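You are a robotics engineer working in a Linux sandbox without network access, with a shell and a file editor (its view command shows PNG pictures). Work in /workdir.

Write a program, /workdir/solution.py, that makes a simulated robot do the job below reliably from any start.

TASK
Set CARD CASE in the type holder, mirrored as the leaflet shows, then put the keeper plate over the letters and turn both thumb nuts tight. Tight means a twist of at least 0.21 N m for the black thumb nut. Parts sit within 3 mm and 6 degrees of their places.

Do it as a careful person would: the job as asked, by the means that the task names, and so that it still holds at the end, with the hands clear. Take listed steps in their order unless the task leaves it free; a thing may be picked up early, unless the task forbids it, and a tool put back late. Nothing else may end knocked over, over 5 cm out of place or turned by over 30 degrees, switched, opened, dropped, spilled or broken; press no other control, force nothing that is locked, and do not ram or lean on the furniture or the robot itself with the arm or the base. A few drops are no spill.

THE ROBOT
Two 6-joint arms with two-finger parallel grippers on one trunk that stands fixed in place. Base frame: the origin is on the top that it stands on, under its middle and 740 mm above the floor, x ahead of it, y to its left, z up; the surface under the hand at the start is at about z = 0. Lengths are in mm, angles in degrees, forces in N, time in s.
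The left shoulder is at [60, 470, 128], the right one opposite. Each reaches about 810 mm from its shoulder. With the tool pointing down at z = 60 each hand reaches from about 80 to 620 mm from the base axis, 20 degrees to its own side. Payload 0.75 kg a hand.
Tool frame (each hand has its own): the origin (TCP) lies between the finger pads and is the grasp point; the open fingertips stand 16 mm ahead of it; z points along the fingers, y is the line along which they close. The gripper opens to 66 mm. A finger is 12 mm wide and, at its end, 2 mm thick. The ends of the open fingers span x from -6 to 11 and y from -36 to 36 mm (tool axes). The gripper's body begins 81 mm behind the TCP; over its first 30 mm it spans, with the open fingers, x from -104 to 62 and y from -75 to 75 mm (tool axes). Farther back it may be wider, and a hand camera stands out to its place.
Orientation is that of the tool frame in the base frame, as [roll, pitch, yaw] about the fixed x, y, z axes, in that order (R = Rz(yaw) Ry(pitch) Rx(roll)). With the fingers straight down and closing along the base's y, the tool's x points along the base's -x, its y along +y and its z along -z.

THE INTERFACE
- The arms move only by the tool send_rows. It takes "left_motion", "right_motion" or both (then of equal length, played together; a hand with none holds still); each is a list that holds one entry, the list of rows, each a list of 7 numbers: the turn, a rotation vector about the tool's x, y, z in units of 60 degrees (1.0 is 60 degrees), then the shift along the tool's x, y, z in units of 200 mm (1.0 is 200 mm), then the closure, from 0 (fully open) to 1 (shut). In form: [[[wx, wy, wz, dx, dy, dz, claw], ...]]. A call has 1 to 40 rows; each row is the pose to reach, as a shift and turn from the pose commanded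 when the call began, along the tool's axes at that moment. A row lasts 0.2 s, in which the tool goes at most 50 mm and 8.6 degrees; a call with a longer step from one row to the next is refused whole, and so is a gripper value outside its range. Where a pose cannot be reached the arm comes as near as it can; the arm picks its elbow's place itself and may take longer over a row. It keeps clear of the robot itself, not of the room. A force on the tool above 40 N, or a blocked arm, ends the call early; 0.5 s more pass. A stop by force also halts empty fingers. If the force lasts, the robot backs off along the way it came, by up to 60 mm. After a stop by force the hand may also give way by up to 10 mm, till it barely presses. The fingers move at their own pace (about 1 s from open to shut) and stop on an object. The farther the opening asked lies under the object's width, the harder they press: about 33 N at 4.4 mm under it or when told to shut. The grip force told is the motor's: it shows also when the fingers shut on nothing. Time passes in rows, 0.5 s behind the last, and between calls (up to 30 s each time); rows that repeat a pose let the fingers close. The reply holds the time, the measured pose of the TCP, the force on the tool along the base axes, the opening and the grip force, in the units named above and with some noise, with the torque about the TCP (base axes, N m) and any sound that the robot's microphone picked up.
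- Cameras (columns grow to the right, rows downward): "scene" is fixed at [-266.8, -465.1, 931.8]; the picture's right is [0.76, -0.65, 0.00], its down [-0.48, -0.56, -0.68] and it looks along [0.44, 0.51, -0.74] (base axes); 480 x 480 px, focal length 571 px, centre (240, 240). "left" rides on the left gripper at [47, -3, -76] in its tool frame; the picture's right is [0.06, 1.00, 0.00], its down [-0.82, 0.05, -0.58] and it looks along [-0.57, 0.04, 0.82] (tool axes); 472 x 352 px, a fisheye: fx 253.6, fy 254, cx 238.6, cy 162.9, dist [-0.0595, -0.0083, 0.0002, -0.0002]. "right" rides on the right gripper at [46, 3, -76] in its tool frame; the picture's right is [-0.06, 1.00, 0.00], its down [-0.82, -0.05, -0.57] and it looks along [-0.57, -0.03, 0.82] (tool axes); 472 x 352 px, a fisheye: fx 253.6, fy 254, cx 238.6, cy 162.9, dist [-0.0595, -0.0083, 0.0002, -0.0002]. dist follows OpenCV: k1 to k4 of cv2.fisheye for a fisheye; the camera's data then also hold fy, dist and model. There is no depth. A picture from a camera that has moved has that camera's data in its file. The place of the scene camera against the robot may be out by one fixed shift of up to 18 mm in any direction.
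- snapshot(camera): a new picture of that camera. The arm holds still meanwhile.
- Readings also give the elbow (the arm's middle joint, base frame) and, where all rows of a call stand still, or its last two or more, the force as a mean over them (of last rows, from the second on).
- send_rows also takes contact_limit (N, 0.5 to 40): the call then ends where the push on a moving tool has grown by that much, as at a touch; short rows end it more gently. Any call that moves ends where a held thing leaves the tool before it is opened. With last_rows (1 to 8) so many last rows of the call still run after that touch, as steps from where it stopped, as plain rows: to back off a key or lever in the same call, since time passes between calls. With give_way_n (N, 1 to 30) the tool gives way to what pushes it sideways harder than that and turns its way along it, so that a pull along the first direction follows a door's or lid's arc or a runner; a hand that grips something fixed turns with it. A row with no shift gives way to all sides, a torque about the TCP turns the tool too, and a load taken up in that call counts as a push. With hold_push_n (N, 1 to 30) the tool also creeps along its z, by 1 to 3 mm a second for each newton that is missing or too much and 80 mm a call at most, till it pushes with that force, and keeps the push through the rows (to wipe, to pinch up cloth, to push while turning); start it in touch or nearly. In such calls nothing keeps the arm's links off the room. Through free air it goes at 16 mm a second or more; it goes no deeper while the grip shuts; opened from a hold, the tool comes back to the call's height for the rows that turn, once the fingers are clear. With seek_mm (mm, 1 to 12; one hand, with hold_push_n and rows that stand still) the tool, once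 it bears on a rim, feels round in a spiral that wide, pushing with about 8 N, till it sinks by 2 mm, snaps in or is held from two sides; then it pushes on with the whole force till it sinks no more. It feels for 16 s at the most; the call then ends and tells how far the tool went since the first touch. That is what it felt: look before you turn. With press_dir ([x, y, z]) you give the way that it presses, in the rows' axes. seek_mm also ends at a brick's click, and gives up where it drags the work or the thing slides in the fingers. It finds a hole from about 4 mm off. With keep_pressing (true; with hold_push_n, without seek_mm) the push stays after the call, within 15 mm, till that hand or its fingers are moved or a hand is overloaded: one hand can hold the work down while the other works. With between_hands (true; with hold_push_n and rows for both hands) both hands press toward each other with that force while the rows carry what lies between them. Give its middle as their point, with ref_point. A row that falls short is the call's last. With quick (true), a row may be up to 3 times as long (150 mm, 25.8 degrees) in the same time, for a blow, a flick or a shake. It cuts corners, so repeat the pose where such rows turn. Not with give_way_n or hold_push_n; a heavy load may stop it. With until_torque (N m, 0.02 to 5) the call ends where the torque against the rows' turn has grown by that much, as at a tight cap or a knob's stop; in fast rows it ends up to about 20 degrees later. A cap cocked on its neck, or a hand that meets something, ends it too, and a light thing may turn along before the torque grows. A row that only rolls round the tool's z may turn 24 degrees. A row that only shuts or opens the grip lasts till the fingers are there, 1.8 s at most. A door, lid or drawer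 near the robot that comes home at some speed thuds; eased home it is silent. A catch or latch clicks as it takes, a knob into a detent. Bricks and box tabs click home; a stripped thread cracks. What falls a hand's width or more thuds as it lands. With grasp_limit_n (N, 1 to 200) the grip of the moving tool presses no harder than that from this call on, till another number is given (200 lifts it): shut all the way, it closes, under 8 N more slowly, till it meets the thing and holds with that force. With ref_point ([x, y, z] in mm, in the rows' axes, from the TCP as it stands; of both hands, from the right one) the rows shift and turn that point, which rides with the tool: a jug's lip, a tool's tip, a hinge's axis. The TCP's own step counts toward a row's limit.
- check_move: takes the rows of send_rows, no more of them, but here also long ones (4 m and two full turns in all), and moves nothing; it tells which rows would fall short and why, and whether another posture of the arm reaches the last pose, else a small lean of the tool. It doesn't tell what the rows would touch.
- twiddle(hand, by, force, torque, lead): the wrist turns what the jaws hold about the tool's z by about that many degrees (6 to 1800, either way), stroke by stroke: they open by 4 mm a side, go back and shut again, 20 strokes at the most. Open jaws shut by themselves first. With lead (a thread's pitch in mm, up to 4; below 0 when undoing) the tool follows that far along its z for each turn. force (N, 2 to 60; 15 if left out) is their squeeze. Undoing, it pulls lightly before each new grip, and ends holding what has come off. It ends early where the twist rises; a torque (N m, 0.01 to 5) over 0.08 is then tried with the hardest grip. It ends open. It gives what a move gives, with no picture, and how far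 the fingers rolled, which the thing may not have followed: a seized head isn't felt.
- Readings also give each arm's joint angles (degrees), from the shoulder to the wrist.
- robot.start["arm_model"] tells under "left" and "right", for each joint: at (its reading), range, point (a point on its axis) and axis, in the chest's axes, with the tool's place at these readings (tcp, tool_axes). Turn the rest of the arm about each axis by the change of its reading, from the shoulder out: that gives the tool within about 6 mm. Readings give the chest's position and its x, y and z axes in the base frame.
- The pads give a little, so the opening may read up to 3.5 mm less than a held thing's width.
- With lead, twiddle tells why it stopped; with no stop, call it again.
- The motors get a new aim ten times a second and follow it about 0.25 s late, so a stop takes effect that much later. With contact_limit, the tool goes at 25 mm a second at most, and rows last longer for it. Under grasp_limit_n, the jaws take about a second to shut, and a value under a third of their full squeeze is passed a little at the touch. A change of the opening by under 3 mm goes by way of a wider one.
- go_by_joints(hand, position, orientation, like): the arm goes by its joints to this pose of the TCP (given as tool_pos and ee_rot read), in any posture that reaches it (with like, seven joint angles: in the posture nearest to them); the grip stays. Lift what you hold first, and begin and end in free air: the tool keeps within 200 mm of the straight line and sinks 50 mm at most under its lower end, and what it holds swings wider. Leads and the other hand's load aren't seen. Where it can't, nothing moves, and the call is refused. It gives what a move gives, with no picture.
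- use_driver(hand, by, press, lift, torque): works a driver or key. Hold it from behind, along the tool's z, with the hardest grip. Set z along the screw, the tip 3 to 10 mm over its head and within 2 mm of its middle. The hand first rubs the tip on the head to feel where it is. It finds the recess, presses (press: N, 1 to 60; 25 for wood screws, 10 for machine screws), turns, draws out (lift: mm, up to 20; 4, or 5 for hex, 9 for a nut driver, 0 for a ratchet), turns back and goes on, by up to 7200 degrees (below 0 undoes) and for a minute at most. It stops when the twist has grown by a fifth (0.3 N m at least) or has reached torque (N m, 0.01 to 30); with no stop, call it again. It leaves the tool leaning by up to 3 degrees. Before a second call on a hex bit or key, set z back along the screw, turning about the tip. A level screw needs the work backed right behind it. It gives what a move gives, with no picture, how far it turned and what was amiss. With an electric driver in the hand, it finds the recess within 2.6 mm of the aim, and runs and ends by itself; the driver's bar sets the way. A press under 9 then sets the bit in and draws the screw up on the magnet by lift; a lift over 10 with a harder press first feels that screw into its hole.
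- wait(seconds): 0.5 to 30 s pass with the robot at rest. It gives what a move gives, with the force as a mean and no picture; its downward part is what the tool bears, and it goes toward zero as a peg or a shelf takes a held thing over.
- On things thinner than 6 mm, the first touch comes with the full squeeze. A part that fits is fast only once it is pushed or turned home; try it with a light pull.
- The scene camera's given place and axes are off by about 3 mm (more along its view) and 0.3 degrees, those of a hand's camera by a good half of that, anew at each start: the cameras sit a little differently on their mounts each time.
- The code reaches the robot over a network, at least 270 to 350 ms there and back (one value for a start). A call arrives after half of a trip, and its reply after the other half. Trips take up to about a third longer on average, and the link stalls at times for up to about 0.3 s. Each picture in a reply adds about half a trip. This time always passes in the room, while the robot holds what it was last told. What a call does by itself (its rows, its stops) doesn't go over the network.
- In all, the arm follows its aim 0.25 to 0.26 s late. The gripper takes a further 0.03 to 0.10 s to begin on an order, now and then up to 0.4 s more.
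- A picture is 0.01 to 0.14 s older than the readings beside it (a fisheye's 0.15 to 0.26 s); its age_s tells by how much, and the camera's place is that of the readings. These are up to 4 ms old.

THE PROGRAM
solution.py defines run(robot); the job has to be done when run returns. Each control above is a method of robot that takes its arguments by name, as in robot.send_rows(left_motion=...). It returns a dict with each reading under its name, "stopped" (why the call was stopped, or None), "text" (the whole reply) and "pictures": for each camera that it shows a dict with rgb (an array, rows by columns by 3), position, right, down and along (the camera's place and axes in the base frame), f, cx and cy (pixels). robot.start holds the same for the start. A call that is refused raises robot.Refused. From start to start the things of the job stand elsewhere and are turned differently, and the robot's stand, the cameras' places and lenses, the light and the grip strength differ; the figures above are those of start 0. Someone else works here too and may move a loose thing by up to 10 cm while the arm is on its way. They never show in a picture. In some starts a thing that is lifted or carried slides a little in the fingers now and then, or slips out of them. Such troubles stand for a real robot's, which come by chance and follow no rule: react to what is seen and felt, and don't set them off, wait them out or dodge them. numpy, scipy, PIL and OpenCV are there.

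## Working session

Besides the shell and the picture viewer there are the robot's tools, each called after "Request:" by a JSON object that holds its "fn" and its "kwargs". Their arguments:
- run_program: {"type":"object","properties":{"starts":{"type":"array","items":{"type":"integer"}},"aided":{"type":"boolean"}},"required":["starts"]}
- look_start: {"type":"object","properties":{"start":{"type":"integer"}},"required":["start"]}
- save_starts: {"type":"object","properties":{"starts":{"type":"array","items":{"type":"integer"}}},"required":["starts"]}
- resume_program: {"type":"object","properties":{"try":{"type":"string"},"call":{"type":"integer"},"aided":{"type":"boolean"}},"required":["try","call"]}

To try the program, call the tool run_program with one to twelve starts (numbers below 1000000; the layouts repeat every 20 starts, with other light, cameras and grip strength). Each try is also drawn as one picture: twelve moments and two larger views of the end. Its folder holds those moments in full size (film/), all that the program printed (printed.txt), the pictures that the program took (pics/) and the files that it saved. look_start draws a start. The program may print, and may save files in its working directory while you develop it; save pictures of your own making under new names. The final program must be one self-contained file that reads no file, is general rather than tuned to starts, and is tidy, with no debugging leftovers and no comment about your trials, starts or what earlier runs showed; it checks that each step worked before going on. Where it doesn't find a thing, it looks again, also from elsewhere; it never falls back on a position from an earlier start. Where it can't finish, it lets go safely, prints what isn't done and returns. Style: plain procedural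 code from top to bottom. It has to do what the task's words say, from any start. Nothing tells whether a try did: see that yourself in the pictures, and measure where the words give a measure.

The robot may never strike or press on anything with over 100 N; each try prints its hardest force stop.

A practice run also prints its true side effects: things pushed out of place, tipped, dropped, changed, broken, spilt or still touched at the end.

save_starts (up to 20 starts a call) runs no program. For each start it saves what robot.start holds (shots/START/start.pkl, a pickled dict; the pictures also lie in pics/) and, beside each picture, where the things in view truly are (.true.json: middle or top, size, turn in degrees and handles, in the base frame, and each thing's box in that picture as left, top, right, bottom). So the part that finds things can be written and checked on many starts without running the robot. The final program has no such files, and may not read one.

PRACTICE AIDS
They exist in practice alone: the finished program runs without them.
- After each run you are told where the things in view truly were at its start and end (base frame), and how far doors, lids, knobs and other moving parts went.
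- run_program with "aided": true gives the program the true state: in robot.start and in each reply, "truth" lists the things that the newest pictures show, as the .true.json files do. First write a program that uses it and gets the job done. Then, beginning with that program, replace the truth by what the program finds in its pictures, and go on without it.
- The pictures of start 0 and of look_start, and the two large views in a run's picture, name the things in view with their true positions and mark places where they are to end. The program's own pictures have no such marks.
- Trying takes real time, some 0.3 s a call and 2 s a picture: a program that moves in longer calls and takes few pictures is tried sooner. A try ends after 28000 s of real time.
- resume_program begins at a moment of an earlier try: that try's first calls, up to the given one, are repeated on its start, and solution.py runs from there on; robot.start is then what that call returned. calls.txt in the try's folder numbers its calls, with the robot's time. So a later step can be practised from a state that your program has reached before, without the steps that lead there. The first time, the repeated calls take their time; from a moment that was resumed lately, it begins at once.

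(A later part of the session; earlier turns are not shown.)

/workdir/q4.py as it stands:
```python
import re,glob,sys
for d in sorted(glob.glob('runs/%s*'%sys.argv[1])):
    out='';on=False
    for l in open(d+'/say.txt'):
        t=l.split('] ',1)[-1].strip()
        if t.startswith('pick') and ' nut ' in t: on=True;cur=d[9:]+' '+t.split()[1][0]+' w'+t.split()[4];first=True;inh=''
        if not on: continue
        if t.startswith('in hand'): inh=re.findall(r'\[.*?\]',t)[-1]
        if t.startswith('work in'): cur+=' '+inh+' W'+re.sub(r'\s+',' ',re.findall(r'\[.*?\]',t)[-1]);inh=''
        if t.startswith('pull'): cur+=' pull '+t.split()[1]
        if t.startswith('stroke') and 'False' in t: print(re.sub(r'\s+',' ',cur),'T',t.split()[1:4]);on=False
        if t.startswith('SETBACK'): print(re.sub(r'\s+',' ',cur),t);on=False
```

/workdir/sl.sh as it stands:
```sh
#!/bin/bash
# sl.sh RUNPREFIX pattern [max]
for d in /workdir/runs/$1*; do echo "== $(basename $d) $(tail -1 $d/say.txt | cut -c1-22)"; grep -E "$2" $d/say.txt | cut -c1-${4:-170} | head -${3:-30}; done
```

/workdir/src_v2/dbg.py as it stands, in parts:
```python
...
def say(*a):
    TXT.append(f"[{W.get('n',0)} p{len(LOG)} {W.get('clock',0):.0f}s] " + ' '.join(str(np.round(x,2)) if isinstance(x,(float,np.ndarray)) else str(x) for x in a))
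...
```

Request:
{"fn": "run_program", "kwargs": {"starts": [3,6,13,14,15,16,17,18,19], "aided": true}}

```text
start 3: the program ran to its end; ended at 1494 s after 819 calls; force stops 0; side effects: none; picture: runs/019_start3/film.png
truly, at the start (base frame, mm): brass letter c block middle [444.0, 260.0, 13.0], turned -84.0 degrees; brass letter a block middle [308.0, -103.0, 13.0], turned 90.0 degrees; brass letter r block middle [395.0, -67.0, 13.0], turned 152.0 degrees; brass letter d block middle [426.0, 50.0, 13.0], turned -171.0 degrees; brass letter c block middle [217.0, -241.0, 13.0], turned 67.0 degrees; brass letter a block middle [399.0, 125.0, 13.0], turned -97.0 degrees; brass letter s block middle [329.0, 370.0, 13.0], turned -102.0 degrees; brass letter e block middle [292.0, 285.0, 13.0], turned 27.0 degrees; blue keeper plate middle [446.0, -355.0, 18.0], turned -11.0 degrees; black thumb nut middle [509.0, 227.0, 8.0], turned 149.0 degrees; black thumb nut middle [115.0, -268.0, 8.0], turned -51.0 degrees; brass letter n block middle [410.0, 235.0, 13.0], turned -94.0 degrees; brass letter p block middle [315.0, -225.0, 13.0], turned -85.0 degrees; plate rest middle [446.0, -355.0, 7.0], turned -102.0 degrees; leaflet middle [651.0, 17.0, 133.0], turned -90.0 degrees
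truly, at the end (base frame, mm): brass letter c block middle [345.0, -25.0, 19.0], turned -90.0 degrees; brass letter a block middle [315.0, -6.0, 19.0], turned -90.0 degrees; brass letter r block middle [345.0, 8.0, 19.0], turned -90.0 degrees; brass letter d block middle [345.0, 24.0, 19.0], turned -90.0 degrees; brass letter c block middle [315.0, -23.0, 19.0], turned -90.0 degrees; brass letter a block middle [345.0, -9.0, 19.0], turned -90.0 degrees; brass letter s block middle [315.0, 9.0, 19.0], turned -90.0 degrees; brass letter e block middle [315.0, 24.0, 19.0], turned -90.0 degrees; blue keeper plate middle [331.0, 1.0, 22.0], turned 90.0 degrees; black thumb nut middle [330.0, 60.0, 34.0], turned -125.0 degrees; black thumb nut middle [330.0, -60.0, 34.0], turned -1.0 degrees; plate rest middle [446.0, -355.0, 7.0], turned -102.0 degrees; brass letter p block middle [315.0, -225.0, 13.0], turned -85.0 degrees

start 6: the program ran to its end; ended at 1329 s after 728 calls; force stops 0; side effects: none; picture: runs/019_start6/film.png
truly, at the start (base frame, mm): brass letter c block middle [249.0, 294.0, 13.0], turned -120.0 degrees; brass letter a block middle [311.0, 153.0, 13.0], turned -27.0 degrees; brass letter r block middle [305.0, 105.0, 13.0], turned 146.0 degrees; brass letter d block middle [314.0, 59.0, 13.0], turned 157.0 degrees; brass letter c block middle [351.0, -39.0, 13.0], turned -152.0 degrees; brass letter a block middle [250.0, -100.0, 13.0], turned -149.0 degrees; brass letter s block middle [401.0, 78.0, 13.0], turned -46.0 degrees; brass letter e block middle [274.0, 55.0, 13.0], turned -158.0 degrees; blue keeper plate middle [152.0, -257.0, 18.0], turned 10.0 degrees; black thumb nut middle [43.0, 245.0, 8.0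], turned -139.0 degrees; black thumb nut middle [153.0, 305.0, 8.0], turned -67.0 degrees; brass letter p block middle [215.0, -125.0, 13.0], turned -85.0 degrees; leaflet middle [544.0, 122.0, 133.0], turned -95.0 degrees; brass letter n block middle [310.0, 335.0, 13.0], turned -94.0 degrees; plate rest middle [152.0, -257.0, 7.0], turned -81.0 degrees
truly, at the end (base frame, mm): brass letter c block middle [245.0, 75.0, 19.0], turned -90.0 degrees; brass letter a block middle [245.0, 91.0, 19.0], turned -90.0 degrees; brass letter r block middle [245.0, 107.0, 19.0], turned -90.0 degrees; brass letter d block middle [245.0, 123.0, 19.0], turned -90.0 degrees; brass letter c block middle [215.0, 77.0, 19.0], turned -90.0 degrees; brass letter a block middle [215.0, 94.0, 19.0], turned -90.0 degrees; brass letter s block middle [215.0, 109.0, 19.0], turned -90.0 degrees; brass letter e block middle [215.0, 124.0, 19.0], turned -90.0 degrees; blue keeper plate middle [230.0, 101.0, 22.0], turned -90.0 degrees; black thumb nut middle [230.0, 40.0, 34.0], turned -63.0 degrees; black thumb nut middle [230.0, 160.0, 34.0], turned 2.0 degrees; brass letter n block middle [310.0, 335.0, 13.0], turned -94.0 degrees; plate rest middle [152.0, -257.0, 7.0], turned -81.0 degrees

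start 13: the program ran to its end; ended at 1341 s after 709 calls; force stops 0; side effects: none; picture: runs/019_start13/film.png
truly, at the start (base frame, mm): brass letter c block middle [224.0, 425.0, 13.0], turned 50.0 degrees; brass letter a block middle [348.0, -65.0, 13.0], turned -15.0 degrees; brass letter r block middle [90.0, 106.0, 13.0], turned -28.0 degrees; brass letter d block middle [350.0, -153.0, 13.0], turned 164.0 degrees; brass letter c block middle [133.0, -138.0, 13.0], turned -102.0 degrees; brass letter a block middle [161.0, 12.0, 13.0], turned 125.0 degrees; brass letter s block middle [421.0, 170.0, 13.0], turned 110.0 degrees; brass letter e block middle [258.0, 281.0, 13.0], turned 41.0 degrees; blue keeper plate middle [339.0, -313.0, 18.0], turned 2.0 degrees; black thumb nut middle [418.0, -94.0, 8.0], turned -162.0 degrees; black thumb nut middle [333.0, -17.0, 8.0], turned -17.0 degrees; brass letter p block middle [265.0, -175.0, 13.0], turned -85.0 degrees; brass letter n block middle [360.0, 285.0, 13.0], turned -94.0 degrees; plate rest middle [339.0, -313.0, 7.0], turned -89.0 degrees; leaflet middle [589.0, -21.0, 133.0], turned -87.0 degrees
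truly, at the end (base frame, mm): brass letter c block middle [295.0, 25.0, 19.0], turned -90.0 degrees; brass letter a block middle [265.0, 44.0, 19.0], turned -90.0 degrees; brass letter r block middle [295.0, 58.0, 19.0], turned -90.0 degrees; brass letter d block middle [295.0, 73.0, 19.0], turned -90.0 degrees; brass letter c block middle [265.0, 27.0, 19.0], turned -90.0 degrees; brass letter a block middle [295.0, 41.0, 19.0], turned -90.0 degrees; brass letter s block middle [265.0, 59.0, 19.0], turned -90.0 degrees; brass letter e block middle [265.0, 73.0, 19.0], turned -90.0 degrees; blue keeper plate middle [281.0, 51.0, 22.0], turned -90.0 degrees; black thumb nut middle [280.0, -10.0, 34.0], turned -58.0 degrees; black thumb nut middle [280.0, 110.0, 34.0], turned 7.0 degrees; plate rest middle [338.0, -313.0, 7.0], turned -89.0 degrees; brass letter n block middle [360.0, 285.0, 13.0], turned -94.0 degrees

start 14: the program ran to its end; ended at 1400 s after 809 calls; force stops 0; side effects: none; picture: runs/019_start14/film.png
truly, at the start (base frame, mm): brass letter c block middle [169.0, 384.0, 13.0], turned 144.0 degrees; brass letter a block middle [38.0, 156.0, 13.0], turned 134.0 degrees; brass letter r block middle [282.0, 414.0, 13.0], turned -35.0 degrees; brass letter d block middle [345.0, 18.0, 13.0], turned 122.0 degrees; brass letter c block middle [322.0, -149.0, 13.0], turned -106.0 degrees; brass letter a block middle [149.0, 173.0, 13.0], turned 171.0 degrees; brass letter s block middle [154.0, -37.0, 13.0], turned -94.0 degrees; brass letter e block middle [81.0, 202.0, 13.0], turned -165.0 degrees; blue keeper plate middle [222.0, -257.0, 18.0], turned 12.0 degrees; black thumb nut middle [213.0, 431.0, 8.0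], turned 38.0 degrees; black thumb nut middle [420.0, -193.0, 8.0], turned 179.0 degrees; brass letter p block middle [215.0, -125.0, 13.0], turned -85.0 degrees; plate rest middle [222.0, -257.0, 7.0], turned -79.0 degrees; leaflet middle [540.0, 78.0, 133.0], turned -93.0 degrees; brass letter n block middle [310.0, 335.0, 13.0], turned -94.0 degrees
truly, at the end (base frame, mm): brass letter c block middle [245.0, 75.0, 19.0], turned -90.0 degrees; brass letter a block middle [215.0, 94.0, 19.0], turned -90.0 degrees; brass letter r block middle [245.0, 108.0, 19.0], turned -90.0 degrees; brass letter d block middle [245.0, 123.0, 19.0], turned -90.0 degrees; brass letter c block middle [215.0, 77.0, 19.0], turned -90.0 degrees; brass letter a block middle [245.0, 91.0, 19.0], turned -90.0 degrees; brass letter s block middle [215.0, 109.0, 19.0], turned -90.0 degrees; brass letter e block middle [215.0, 123.0, 19.0], turned -90.0 degrees; blue keeper plate middle [230.0, 101.0, 22.0], turned -90.0 degrees; black thumb nut middle [230.0, 160.0, 34.0], turned 57.0 degrees; black thumb nut middle [230.0, 40.0, 34.0], turned 83.0 degrees; brass letter n block middle [310.0, 335.0, 13.0], turned -94.0 degrees; plate rest middle [222.0, -257.0, 7.0], turned -79.0 degrees

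start 15: the program ran to its end; ended at 1575 s after 823 calls; force stops 0; side effects: none; picture: runs/019_start15/film.png
truly, at the start (base frame, mm): brass letter c block middle [202.0, 280.0, 13.0], turned 131.0 degrees; brass letter a block middle [50.0, 124.0, 13.0], turned -96.0 degrees; brass letter r block middle [152.0, -179.0, 13.0], turned -92.0 degrees; brass letter d block middle [81.0, -177.0, 13.0], turned 137.0 degrees; brass letter c block middle [232.0, 12.0, 13.0], turned -117.0 degrees; brass letter a block middle [18.0, -77.0, 13.0], turned -21.0 degrees; brass letter s block middle [84.0, 189.0, 13.0], turned -70.0 degrees; brass letter e block middle [280.0, 23.0, 13.0], turned 20.0 degrees; blue keeper plate middle [208.0, -280.0, 18.0], turned 2.0 degrees; black thumb nut middle [161.0, 153.0, 8.0], turned -103.0 degrees; black thumb nut middle [262.0, -152.0, 8.0], turned -16.0 degrees; leaflet middle [426.0, -49.0, 133.0], turned -89.0 degrees; plate rest middle [208.0, -280.0, 7.0], turned -89.0 degrees; brass letter n block middle [210.0, 235.0, 13.0], turned -94.0 degrees; brass letter p block middle [115.0, -225.0, 13.0], turned -85.0 degrees
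truly, at the end (base frame, mm): brass letter c block middle [145.0, -25.0, 19.0], turned -90.0 degrees; brass letter a block middle [145.0, -9.0, 19.0], turned -90.0 degrees; brass letter r block middle [145.0, 7.0, 19.0], turned -90.0 degrees; brass letter d block middle [145.0, 24.0, 19.0], turned -90.0 degrees; brass letter c block middle [115.0, -23.0, 19.0], turned -90.0 degrees; brass letter a block middle [115.0, -6.0, 19.0], turned -90.0 degrees; brass letter s block middle [115.0, 9.0, 19.0], turned -90.0 degrees; brass letter e block middle [115.0, 24.0, 19.0], turned -91.0 degrees; blue keeper plate middle [130.0, 0.0, 22.0], turned -90.0 degrees; black thumb nut middle [130.0, 60.0, 34.0], turned 13.0 degrees; black thumb nut middle [130.0, -60.0, 34.0], turned 35.0 degrees; plate rest middle [208.0, -280.0, 7.0], turned -89.0 degrees; brass letter n block middle [210.0, 235.0, 13.0], turned -94.0 degrees; brass letter p block middle [115.0, -225.0, 13.0], turned -85.0 degrees

start 16: the program ran to its end; ended at 1408 s after 845 calls; force stops 0; side effects: none; picture: runs/019_start16/film.png
truly, at the start (base frame, mm): brass letter c block middle [290.0, 291.0, 13.0], turned -178.0 degrees; brass letter a block middle [316.0, 347.0, 13.0], turned 22.0 degrees; brass letter r block middle [452.0, 183.0, 13.0], turned 41.0 degrees; brass letter d block middle [354.0, -24.0, 13.0], turned -84.0 degrees; brass letter c block middle [410.0, 71.0, 13.0], turned 178.0 degrees; brass letter a block middle [189.0, 97.0, 13.0], turned 97.0 degrees; brass letter s block middle [262.0, 105.0, 13.0], turned 124.0 degrees; brass letter e block middle [351.0, 282.0, 13.0], turned 99.0 degrees; blue keeper plate middle [329.0, -250.0, 18.0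], turned 9.0 degrees; black thumb nut middle [377.0, 223.0, 8.0], turned -58.0 degrees; black thumb nut middle [90.0, 157.0, 8.0], turned 161.0 degrees; brass letter p block middle [315.0, -125.0, 13.0], turned -85.0 degrees; brass letter n block middle [410.0, 335.0, 13.0], turned -94.0 degrees; plate rest middle [329.0, -250.0, 7.0], turned -82.0 degrees; leaflet middle [621.0, 166.0, 133.0], turned -80.0 degrees
truly, at the end (base frame, mm): brass letter c block middle [345.0, 75.0, 19.0], turned -90.0 degrees; brass letter a block middle [345.0, 91.0, 19.0], turned -90.0 degrees; brass letter r block middle [345.0, 108.0, 19.0], turned -90.0 degrees; brass letter d block middle [345.0, 124.0, 19.0], turned -90.0 degrees; brass letter c block middle [315.0, 77.0, 19.0], turned -90.0 degrees; brass letter a block middle [315.0, 94.0, 19.0], turned -90.0 degrees; brass letter s block middle [315.0, 109.0, 19.0], turned -90.0 degrees; brass letter e block middle [315.0, 123.0, 19.0], turned -90.0 degrees; blue keeper plate middle [331.0, 101.0, 22.0], turned -90.0 degrees; black thumb nut middle [330.0, 40.0, 34.0], turned -7.0 degrees; black thumb nut middle [330.0, 160.0, 34.0], turned -97.0 degrees; brass letter n block middle [410.0, 335.0, 13.0], turned -94.0 degrees; plate rest middle [329.0, -250.0, 7.0], turned -82.0 degrees

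start 17: the program ran to its end; ended at 1294 s after 701 calls; force stops 0; side effects: none; picture: runs/019_start17/film.png
truly, at the start (base frame, mm): brass letter c block middle [364.0, 169.0, 13.0], turned -119.0 degrees; brass letter a block middle [284.0, 455.0, 13.0], turned -47.0 degrees; brass letter r block middle [185.0, 286.0, 13.0], turned -46.0 degrees; brass letter d block middle [249.0, -81.0, 13.0], turned -94.0 degrees; brass letter c block middle [403.0, 115.0, 13.0], turned -169.0 degrees; brass letter a block middle [45.0, -159.0, 13.0], turned -27.0 degrees; brass letter s block middle [234.0, 174.0, 13.0], turned -168.0 degrees; brass letter e block middle [75.0, 166.0, 13.0], turned -80.0 degrees; blue keeper plate middle [282.0, -245.0, 18.0], turned -14.0 degrees; black thumb nut middle [172.0, 92.0, 8.0], turned -90.0 degrees; black thumb nut middle [341.0, -112.0, 8.0], turned -104.0 degrees; brass letter n block middle [360.0, 285.0, 13.0], turned -94.0 degrees; brass letter p block middle [265.0, -175.0, 13.0], turned -85.0 degrees; plate rest middle [282.0, -245.0, 7.0], turned -105.0 degrees; leaflet middle [576.0, -9.0, 133.0], turned -92.0 degrees
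truly, at the end (base frame, mm): brass letter c block middle [295.0, 25.0, 19.0], turned -90.0 degrees; brass letter a block middle [295.0, 41.0, 19.0], turned -90.0 degrees; brass letter r block middle [295.0, 58.0, 19.0], turned -90.0 degrees; brass letter d block middle [295.0, 74.0, 19.0], turned -90.0 degrees; brass letter c block middle [265.0, 27.0, 19.0], turned -90.0 degrees; brass letter a block middle [265.0, 44.0, 19.0], turned -90.0 degrees; brass letter s block middle [265.0, 59.0, 19.0], turned -91.0 degrees; brass letter e block middle [265.0, 73.0, 19.0], turned -90.0 degrees; blue keeper plate middle [281.0, 51.0, 22.0], turned 90.0 degrees; black thumb nut middle [280.0, 110.0, 34.0], turned -14.0 degrees; black thumb nut middle [280.0, -10.0, 34.0], turned -16.0 degrees; brass letter n block middle [360.0, 285.0, 13.0], turned -94.0 degrees; plate rest middle [282.0, -245.0, 7.0], turned -105.0 degrees

start 18: the program ran to its end; ended at 1796 s after 1037 calls; force stops 0; side effects: none; picture: runs/019_start18/film.png
truly, at the start (base frame, mm): brass letter c block middle [289.0, 334.0, 13.0], turned -131.0 degrees; brass letter a block middle [165.0, -21.0, 13.0], turned 140.0 degrees; brass letter r block middle [167.0, 125.0, 13.0], turned -82.0 degrees; brass letter d block middle [251.0, 40.0, 13.0], turned -64.0 degrees; brass letter c block middle [130.0, -131.0, 13.0], turned 113.0 degrees; brass letter a block middle [419.0, 35.0, 13.0], turned 35.0 degrees; brass letter s block middle [177.0, 73.0, 13.0], turned -10.0 degrees; brass letter e block middle [319.0, 296.0, 13.0], turned 159.0 degrees; blue keeper plate middle [299.0, -301.0, 18.0], turned -7.0 degrees; black thumb nut middle [375.0, -155.0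, 8.0], turned 134.0 degrees; black thumb nut middle [412.0, 109.0, 8.0], turned 59.0 degrees; brass letter n block middle [410.0, 235.0, 13.0], turned -94.0 degrees; brass letter p block middle [315.0, -225.0, 13.0], turned -85.0 degrees; plate rest middle [299.0, -301.0, 7.0], turned -98.0 degrees; leaflet middle [638.0, -12.0, 133.0], turned -87.0 degrees
truly, at the end (base frame, mm): brass letter c block middle [315.0, -22.0, 19.0], turned -90.0 degrees; brass letter a block middle [315.0, -5.0, 19.0], turned -90.0 degrees; brass letter r block middle [345.0, 9.0, 19.0], turned -90.0 degrees; brass letter d block middle [345.0, 25.0, 19.0], turned -90.0 degrees; brass letter c block middle [345.0, -24.0, 19.0], turned -90.0 degrees; brass letter a block middle [345.0, -7.0, 19.0], turned -90.0 degrees; brass letter s block middle [315.0, 11.0, 19.0], turned -90.0 degrees; brass letter e block middle [315.0, 24.0, 19.0], turned -90.0 degrees; blue keeper plate middle [330.0, 1.0, 22.0], turned 90.0 degrees; black thumb nut middle [330.0, -60.0, 34.0], turned -147.0 degrees; black thumb nut middle [330.0, 60.0, 34.0], turned 115.0 degrees; plate rest middle [299.0, -301.0, 7.0], turned -98.0 degrees; brass letter p block middle [315.0, -225.0, 13.0], turned -85.0 degrees; brass letter n block middle [410.0, 235.0, 13.0], turned -94.0 degrees

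start 19: the program ran to its end; ended at 1181 s after 631 calls; force stops 0; side effects: none; picture: runs/019_start19/film.png
truly, at the start (base frame, mm): brass letter c block middle [256.0, 461.0, 13.0], turned -77.0 degrees; brass letter a block middle [77.0, 8.0, 13.0], turned 36.0 degrees; brass letter r block middle [58.0, 315.0, 13.0], turned 178.0 degrees; brass letter d block middle [294.0, 147.0, 13.0], turned 68.0 degrees; brass letter c block middle [117.0, 2.0, 13.0], turned -170.0 degrees; brass letter a block middle [108.0, -120.0, 13.0], turned -151.0 degrees; brass letter s block middle [251.0, 224.0, 13.0], turned -166.0 degrees; brass letter e block middle [65.0, 217.0, 13.0], turned -91.0 degrees; blue keeper plate middle [279.0, -248.0, 18.0], turned -7.0 degrees; black thumb nut middle [330.0, -40.0, 8.0], turned -100.0 degrees; black thumb nut middle [283.0, 66.0, 8.0], turned -93.0 degrees; plate rest middle [279.0, -248.0, 7.0], turned -98.0 degrees; brass letter n block middle [260.0, 335.0, 13.0], turned -94.0 degrees
truly, at the end (base frame, mm): brass letter c block middle [195.0, 75.0, 19.0], turned -90.0 degrees; brass letter a block middle [195.0, 91.0, 19.0], turned -90.0 degrees; brass letter r block middle [195.0, 107.0, 19.0], turned -90.0 degrees; brass letter d block middle [195.0, 123.0, 19.0], turned -90.0 degrees; brass letter c block middle [165.0, 77.0, 19.0], turned -90.0 degrees; brass letter a block middle [165.0, 94.0, 19.0], turned -90.0 degrees; brass letter s block middle [165.0, 109.0, 19.0], turned -90.0 degrees; brass letter e block middle [165.0, 123.0, 19.0], turned -90.0 degrees; blue keeper plate middle [180.0, 101.0, 22.0], turned 91.0 degrees; black thumb nut middle [180.0, 40.0, 34.0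], turned -40.0 degrees; black thumb nut middle [180.0, 160.0, 34.0], turned -35.0 degrees; brass letter n block middle [260.0, 335.0, 13.0], turned -94.0 degrees; plate rest middle [279.0, -248.0, 7.0], turned -98.0 degrees
```

```bash
cd /workdir && cp -r src src_v3 && ./sl.sh 019 "SETBACK|raise|held thing|limit" 14 130; python3 q4.py 019; cat > q7.py <<'EOF'
import re,glob,sys
for d in sorted(glob.glob('runs/019*')):
    T=[l for l in open(d+'/say.txt')]
    tw=[re.sub(r'\s+',' ',l.split('twists')[1]).replace('0.','.') for l in T if 'twists' in l]
    print(d[9:],*tw)
    for l in T:
        if 'MEASURE free' in l: fr=[x[0] for x in eval(l.split('free')[1])]
        elif 'MEASURE' in l:
            a=l.split('MEASURE')[1];y0,y1=map(float,a.split()[:2]);S=eval(a[a.index('['):])
            print('    free',fr[-2:],'grip',int(y1-y0),' '.join(f"{int(s[0]*100)}:{int(y0-s[3])}" for s in S),'| j6',round(S[-1][2]-S[0][2]))
EOF
python3 q7.py
```

```text
== 019_start13 [705 p113 1329s] MEASU
== 019_start14 [805 p130 1388s] MEASU
[228 p49 400s] SETBACK the letter is not where it was
== 019_start15 [819 p133 1563s] MEASU
[201 p48 387s] SETBACK the fingers missed the letter
== 019_start16 [841 p108 1396s] MEASU
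[480 p74 895s] send_rows STOP stopped in row 6 (left hand): the held thing left the tool; the commanded pose is now the measured o
== 019_start17 [697 p127 1281s] MEASU
[289 p61 541s] SETBACK no letter S is to be seen
== 019_start18 [1033 p131 1784s] MEAS
[340 p63 622s] SETBACK no letter A is to be seen
[681 p97 1270s] send_rows STOP stopped in row 4 (left hand): the held thing left the tool; the commanded pose is now the measured 
== 019_start19 [627 p109 1168s] MEASU
== 019_start3 [815 p111 1482s] MEASU
[696 p82 1332s] send_rows STOP stopped in row 3 (right hand): the held thing left the tool; the commanded pose is now the measured
== 019_start6 [724 p112 1317s] MEASU
start13 l w26.8 [-0.85 0.11 20.64] W[0.33 0.43 7.06] pull 0.51 T ['-150.0', '150.0', '2180.06']
start13 r w26.8 [ 1.13 -0.08 17.06] W[ 0.08 -0.12 7.65] pull 0.21 T ['-150.0', '150.0', '2194.65']
start14 l w26.6 [ 0.08 0.24 20.52] W[ 0.48 -2.05 11.86] W[-0.09 -2.04 11.67] W[-0.45 0.43 7.46] pull 0.1 T ['-150.0', '150.0', '2200.31']
start14 l w26.4 [ 0.71 0.12 20.13] W[-0.39 -0.37 8.32] pull -0.01 T ['-150.0', '150.0', '2183.9']
start15 l w26.9 [ 1.49 -0.02 18.32] W[0.62 0.12 7.68] pull 0.11 T ['-150.0', '30.0', '2188.53']
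start15 r w26.2 [ 1.61 -0.12 20.6 ] W[0.08 0.26 6.75] pull 0.5 T ['-30.0', '150.0', '2203.02']
start16 l w26.9 [ 1.35 0.14 20.22] W[-0.14 0.25 7.36] pull 1.6 T ['-150.0', '150.0', '2234.98']
start16 l w26.5 [ 2.02 -0.03 20.26] W[-0.43 -0.15 7.91] pull 0.3 T ['-150.0', '150.0', '2180.9']
start17 l w26.4 [ 2.24 0.06 19.71] W[-0.07 -0.12 7.76] pull 0.2 T ['-150.0', '150.0', '2178.4']
start17 r w26.7 [-0.19 0.06 21.05] W[0.25 0.32 6.98] pull 0.1 T ['-150.0', '150.0', '2202.97']
start18 l w26.1 [-0.24 0.1 20.53] W[ 1.52 -0.33 11.98] W[-0.07 0.09 7.4 ] pull 2.71 T ['-150.0', '150.0', '2207.9']
start18 r w27.0 [ 0.12 -0.14 22.04] W[-0.14 0.12 6.81] pull 0.92 T ['-150.0', '150.0', '2196.43']
start19 l w26.8 [ 1.07 0.05 21.05] W[0.41 0.29 6.46] pull 1.27 T ['-150.0', '150.0', '2187.32']
start19 l w26.4 [ 0.09 0.11 20.58] W[0.18 0.18 7.29] pull 0.48 T ['-150.0', '150.0', '2194.96']
start3 l w26.4 [ 2.2 0.21 18.83] W[ 1.53 -0.29 12.7 ] W[ 2.52 0.15 12.58] W[ 1.14 0.52 12.46] W[ 2.9 0.72 12.6 ] W[ 2.38 -1.44 12.36] W[-0.66 0.18 8.17] pull 0.3 T ['-150.0', '150.0', '2175.24']
start3 r w26.9 [-0.19 -0.21 22.75] W[-0.19 0.68 6.88] pull 0.16 T ['-150.0', '150.0', '2197.74']
start6 l w26.7 [ 1.16 0.05 20.77] W[-0.45 -2.47 11.4 ] W[-0.91 -0.95 11.72] W[0.81 0.54 7.06] pull 0.18 T ['-150.0', '150.0', '2198.92']
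start6 l w26.1 [ 2.38 0.07 21.25] W[ 2.01 0.83 10.69] W[ 1.17 0.01 10.61] W[-0.67 1.1 6.83] pull 0.18 T ['-150.0', '150.0', '2208.34']
start13  [. .21 .36 .37 .38 .36 .29 .21 .3 .39 .42 .46]   [. .38 .49] 
    free [0.08, 0.04] grip 1 20:-1 19:-1 17:-1 24:0 26:0 31:0 36:0 42:0 44:1 48:1 50:2 57:2 | j6 16
    free [0.04, 0.03] grip 0 38:-1 33:-2 35:-3 39:-5 34:-6 31:-8 27:-9 22:-11 20:-13 27:-14 23:-15 16:-17 | j6 -17
start14  [. .22 .28 .44 .49]   [. .42 .37 .29 .34 .29 .26 .41 .44 .49] 
    free [0.01, 0.05] grip 0 44:1 45:1 43:2 41:2 39:2 33:3 34:3 31:3 20:3 26:3 30:3 24:3 | j6 17
    free [0.03, 0.09] grip 0 43:-1 41:-2 41:-4 37:-5 35:-7 31:-8 33:-10 25:-11 25:-13 26:-14 20:-16 24:-17 | j6 -17
start15  [. .45 .48]   [. .13 .2 .39 .46] 
    free [0.04, 0.04] grip 0 33:0 45:1 55:2 50:3 56:3 53:4 50:4 54:5 49:5 47:6 42:6 54:6 | j6 16
    free [0.06, 0.1] grip 0 36:0 38:-2 27:-3 37:-5 31:-6 27:-8 28:-9 25:-11 20:-12 16:-14 19:-15 25:-17 | j6 -17
start16  [. .19 .31 .27 .27 .25 .2 .19 .23 .32 .44 .3 .32 .28]   [. .33 .32 .3 .26 .26 .2 .11 .2 .23 .4 .44]   [. .25 .24 .22 .19 .17 .26 .33 .39 .35 .33 .32 .22 .19]   [. .24 .19 .15 .18 .17 .18 .19 .25 .25 .03 .33 .28 .24]   [. .3 .22 .23 .14 .12 .17 .22 .32 .29 .4 .34 .2 .2 ]   [. .27 .19 .21 .2 .02 .15 .29 .31 .39 .39 .37 .33 .28]   [. .3 .28 .19 .11 .16 .15 .26 .28 .32 .35 .26 .38 .23]   [. .3 .22 .2 .18 .12 .14 .21 .27 .36 .32 .4 ] 
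    free [0.06, 0.07] grip 0 16:0 10:0 19:0 20:0 27:0 30:0 33:0 34:0 31:0 32:1 34:1 28:1 | j6 16
    free [0.05, 0.02] grip 0 35:0 38:0 31:-1 33:-1 31:-1 31:-2 32:-2 27:-2 25:-3 28:-3 25:-3 24:-3 | j6 -17
start17  [. .23 .17 .18 .3 .42 .43 .51]   [. .4 .43 .47] 
    free [0.04, 0.13] grip 0 50:1 46:2 55:3 55:3 51:4 52:4 50:5 49:5 49:6 47:6 33:6 35:6 | j6 17
    free [0.06, 0.09] grip 0 35:0 34:-1 35:-1 33:-2 32:-2 34:-2 28:-3 28:-3 23:-3 16:-3 19:-4 24:-4 | j6 -17
start18  [. .12 .14 .28 .31 .28 .33 .35 .28 .24 .22 .17 .08 .24]   [. .16 .11 .18 .26 .33 .32 .29 .28 .26 .21 .19 .18 .16]   [. .15 .15 .17]   [. .22 .16 .14 .25 .36 .41]   [. .26 .26 .23 .22 .2 .17 .13 .06 .2 .28 .33 .38 .36]   [. .43 .36 .39 .31 .31 .28 .26 .36 .39 .17 .16 .21 .38]   [. .27 .27 .38 .35 .38 .39 .23 .32 .36 .39 .13 .15 .21]   [. .21 .3 .37 .29 .26 .27 .3 .22 .22 .33 .42] 
    free [0.02, 0.08] grip 0 32:0 32:0 33:1 23:1 26:1 26:1 24:1 22:1 20:1 17:1 15:1 16:1 | j6 17
    free [0.03, 0.07] grip 0 20:0 22:0 22:0 19:-1 20:-1 21:-1 17:-1 16:-1 8:-1 16:-1 18:-1 26:-1 | j6 -16
start19  [. .3 .33 .42 .39 .43 .3 .32 .22 .18 .27 .45]   [. .35 .38 .42 .5 ] 
    free [0.01, 0.05] grip 0 24:0 22:0 23:0 13:0 28:0 26:0 31:0 43:1 50:1 50:2 53:3 55:4 | j6 16
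    free [0.1, 0.08] grip 0 30:0 28:-1 22:-1 28:-1 24:-2 18:-2 13:-2 12:-2 22:-2 28:-3 35:-3 34:-4 | j6 -16
start3  [. .19 .16 .28 .37 .39 .46]   [. .27 .35 .3 .3 .3 .27 .25 .19 .13 .15 .23 .34 .34]   [. .28 .29 .32 .31 .25 .35 .3 .26 .33 .32 .38 .56] 
    free [0.08, 0.07] grip 0 28:0 31:0 25:1 36:1 34:1 28:1 23:1 24:2 21:2 19:2 16:2 18:2 | j6 17
    free [0.08, 0.06] grip 0 27:-1 22:-1 30:-1 16:-1 18:-1 23:-1 11:-2 15:-2 12:-2 25:-2 21:-2 31:-2 | j6 -16
start6  [. .39 .49]   [. .19 .24 .2 .3 .41 .44 .55] 
    free [0.04, 0.07] grip 0 39:0 34:0 35:1 31:1 24:1 28:1 19:1 18:1 27:1 23:2 32:2 46:2 | j6 16
    free [0.11, 0.08] grip 0 24:0 23:0 28:-1 32:-1 41:-1 38:-3 36:-4 35:-6 32:-7 25:-9 25:-10 27:-12 | j6 -16
```

```bash
cd /workdir && for s in 16 18 3; do echo == $s; grep -B4 -A4 "held thing" runs/019_start$s/say.txt | cut -c1-130; done; for d in runs/01[89]*; do echo -n "$(basename $d): "; grep -B1 twists $d/say.txt | grep hold | awk '{printf "%s ", $NF}'; echo -n " | ";  grep hold $d/say.txt | grep -v holder| head -3 | awk '{printf "%s ", $NF}'; echo; done; grep -B6 "no letter" runs/019_start17/say.txt | cut -c1-100 | head -3;  grep -E "read None \[\(0\.[0-7]|shape|examined False" runs/019_start1[78]/say.txt | cut -c1-170
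```

```text
== 16
[444 p74 847s] stroke -150.0 150.0 2234.98 False 0.24 11.44
[455 p74 862s] hold [ 1.32 -0.61  0.99] 26.7 21.6
[468 p74 876s]   twists [0.   0.19 0.31 0.27 0.27 0.25 0.2  0.19 0.23 0.32 0.44 0.3  0.32 0.28]
[479 p74 893s] hold [-0.08 -1.41  1.49] 26.4 17.7
[480 p74 895s] send_rows STOP stopped in row 6 (left hand): the held thing left the tool; the commanded pose is now the measured o
[480 p74 895s] stroke -150.0 150.0 2308.68 False 0.0 17.68
[490 p74 910s] hold [ 0.32 -0.11  1.28] 26.5 20.9
[501 p74 922s]   twists [0.   0.33 0.32 0.3  0.26 0.26 0.2  0.11 0.2  0.23 0.4  0.44]
[507 p75 930s] nut 1.0 [-0.22  0.04  0.13]
== 18
[649 p97 1228s] stroke -150.0 150.0 2207.9 False 0.12 0.8
[656 p97 1238s] hold [ 1.13 -0.86  3.01] 26.7 23.0
[669 p97 1252s]   twists [0.   0.12 0.14 0.28 0.31 0.28 0.33 0.35 0.28 0.24 0.22 0.17 0.08 0.24]
[680 p97 1268s] hold [ 0.23 -1.75  4.3 ] 27.0 16.2
[681 p97 1270s] send_rows STOP stopped in row 4 (left hand): the held thing left the tool; the commanded pose is now the measured 
[681 p97 1270s] stroke -150.0 150.0 2262.64 False 0.07 15.06
[692 p97 1286s] hold [ 1.05 -0.57  1.73] 27.0 22.6
[705 p97 1300s]   twists [0.   0.16 0.11 0.18 0.26 0.33 0.32 0.29 0.28 0.26 0.21 0.19 0.18 0.16]
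[713 p97 1312s] hold [-0.07 -0.55  1.9 ] 27.0 16.7
== 3
[660 p82 1283s] stroke -150.0 150.0 2197.74 False 0.32 5.34
[671 p82 1299s] hold [0.42 2.42 3.4 ] 26.4 18.9
[684 p82 1313s]   twists [0.   0.27 0.35 0.3  0.3  0.3  0.27 0.25 0.19 0.13 0.15 0.23 0.34 0.34]
[695 p82 1330s] hold [4.13 2.26 3.95] 25.6 17.3
[696 p82 1332s] send_rows STOP stopped in row 3 (right hand): the held thing left the tool; the commanded pose is now the measured
[696 p82 1332s] stroke -150.0 150.0 2239.95 False 0.04 14.61
[707 p82 1348s] hold [-0.14 -0.29  1.22] 26.3 18.6
[719 p82 1362s]   twists [0.   0.28 0.29 0.32 0.31 0.25 0.35 0.3  0.26 0.33 0.32 0.38 0.56]
[725 p83 1370s] nut 1.0 [ 0.41  0.41 -2.37]
018_start0: 30.8 30.0  | 15.3 15.7 15.3 
018_start1: 30.0 28.4  | 16.1 15.8 16.2 
018_start10: 28.9 28.9  | 15.9 15.1 16.2 
018_start11: 30.0 29.4  | 16.1 15.8 16.3 
018_start12: 19.7 20.5 18.4 19.9 20.4 19.4  | 16.2 16.6 16.0 
018_start2: 30.2 29.2  | 15.5 15.6 16.0 
018_start3: 20.0  | 16.6 17.5 17.1 
018_start4: 29.9 32.3  | 15.9 16.2 15.6 
018_start5: 29.9 30.0  | 15.9 15.4 15.4 
018_start7: 28.5 30.5  | 16.1 16.7 15.6 
018_start8: 29.9 30.6  | 15.7 15.8 16.5 
018_start9: 21.5 20.6  | 17.5 18.6 17.6 
019_start13: 31.8 29.1  | 16.1 15.8 15.9 
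019_start14: 29.9 30.9  | 15.2 15.7 16.5 
019_start15: 29.7 29.9  | 16.0 16.4 15.4 
019_start16: 21.6 20.9 22.4 20.8 22.0 20.7 20.3 20.5  | 17.8 17.9 17.4 
019_start17: 29.0 27.1  | 15.8 15.2 15.6 
019_start18: 23.0 22.6 21.9 21.5 20.1 20.0 20.9 21.0  | 16.4 16.4 16.8 
019_start19: 30.4 28.9  | 15.7 16.1 16.0 
019_start3: 21.3 18.9 18.6  | 16.1 17.3 17.3 
019_start6: 28.6 28.9  | 15.1 15.7 15.8 
[279 p60 522s] in hand letter 0.65 [-0.19  0.28  0.43] 3.77 [ 5.75  0.28 32.46] 13.9
[282 p60 528s]   at [-2.02  4.63 11.16  3.41 -0.33 -0.37] [-0.3  0.5  5.6]
[283 p60 531s]   at [ 0.26  4.48  6.19  3.24  0.17 -0.43] [-3.6  4.   0.6]
runs/019_start17/say.txt:[98 p34 183s] read None [(0.67, 'P'), (0.62, 'R')] [254.15 174.23 135.  ]
runs/019_start17/say.txt:[101 p35 189s] read None [(0.67, 'P'), (0.63, 'R')] [213.85 177.06 -45.  ]
runs/019_start17/say.txt:[111 p38 211s] shape letter [205.67 175.71  46.05] lean 135.24 [ 0.13 -0.69 -0.71] 13.4 -0.67 [0. 0. 0.] [(np.float32(1.012), 38)]
runs/019_start17/say.txt:[111 p38 211s]    examined False TRUE brass letter s block [157.0, 157.0, 13.0] -167.0 0
runs/019_start18/say.txt:[82 p29 149s] read None [(0.71, 'P'), (0.64, 'R')] [153.25 -12.42 110.  ]
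runs/019_start18/say.txt:[85 p30 155s] read None [(0.7, 'P'), (0.63, 'R')] [163.21 -11.72 -10.  ]
runs/019_start18/say.txt:[95 p33 176s] shape letter [182.08 -25.88  39.92] lean 33.78 [ 0.52 -0.21  0.83] 13.4 -0.54 [0. 0. 0.] [(np.float32(1.033), 135)]
runs/019_start18/say.txt:[95 p33 176s]    examined False TRUE brass letter a block [222.0, -36.0, 13.0] 141.0 0
```

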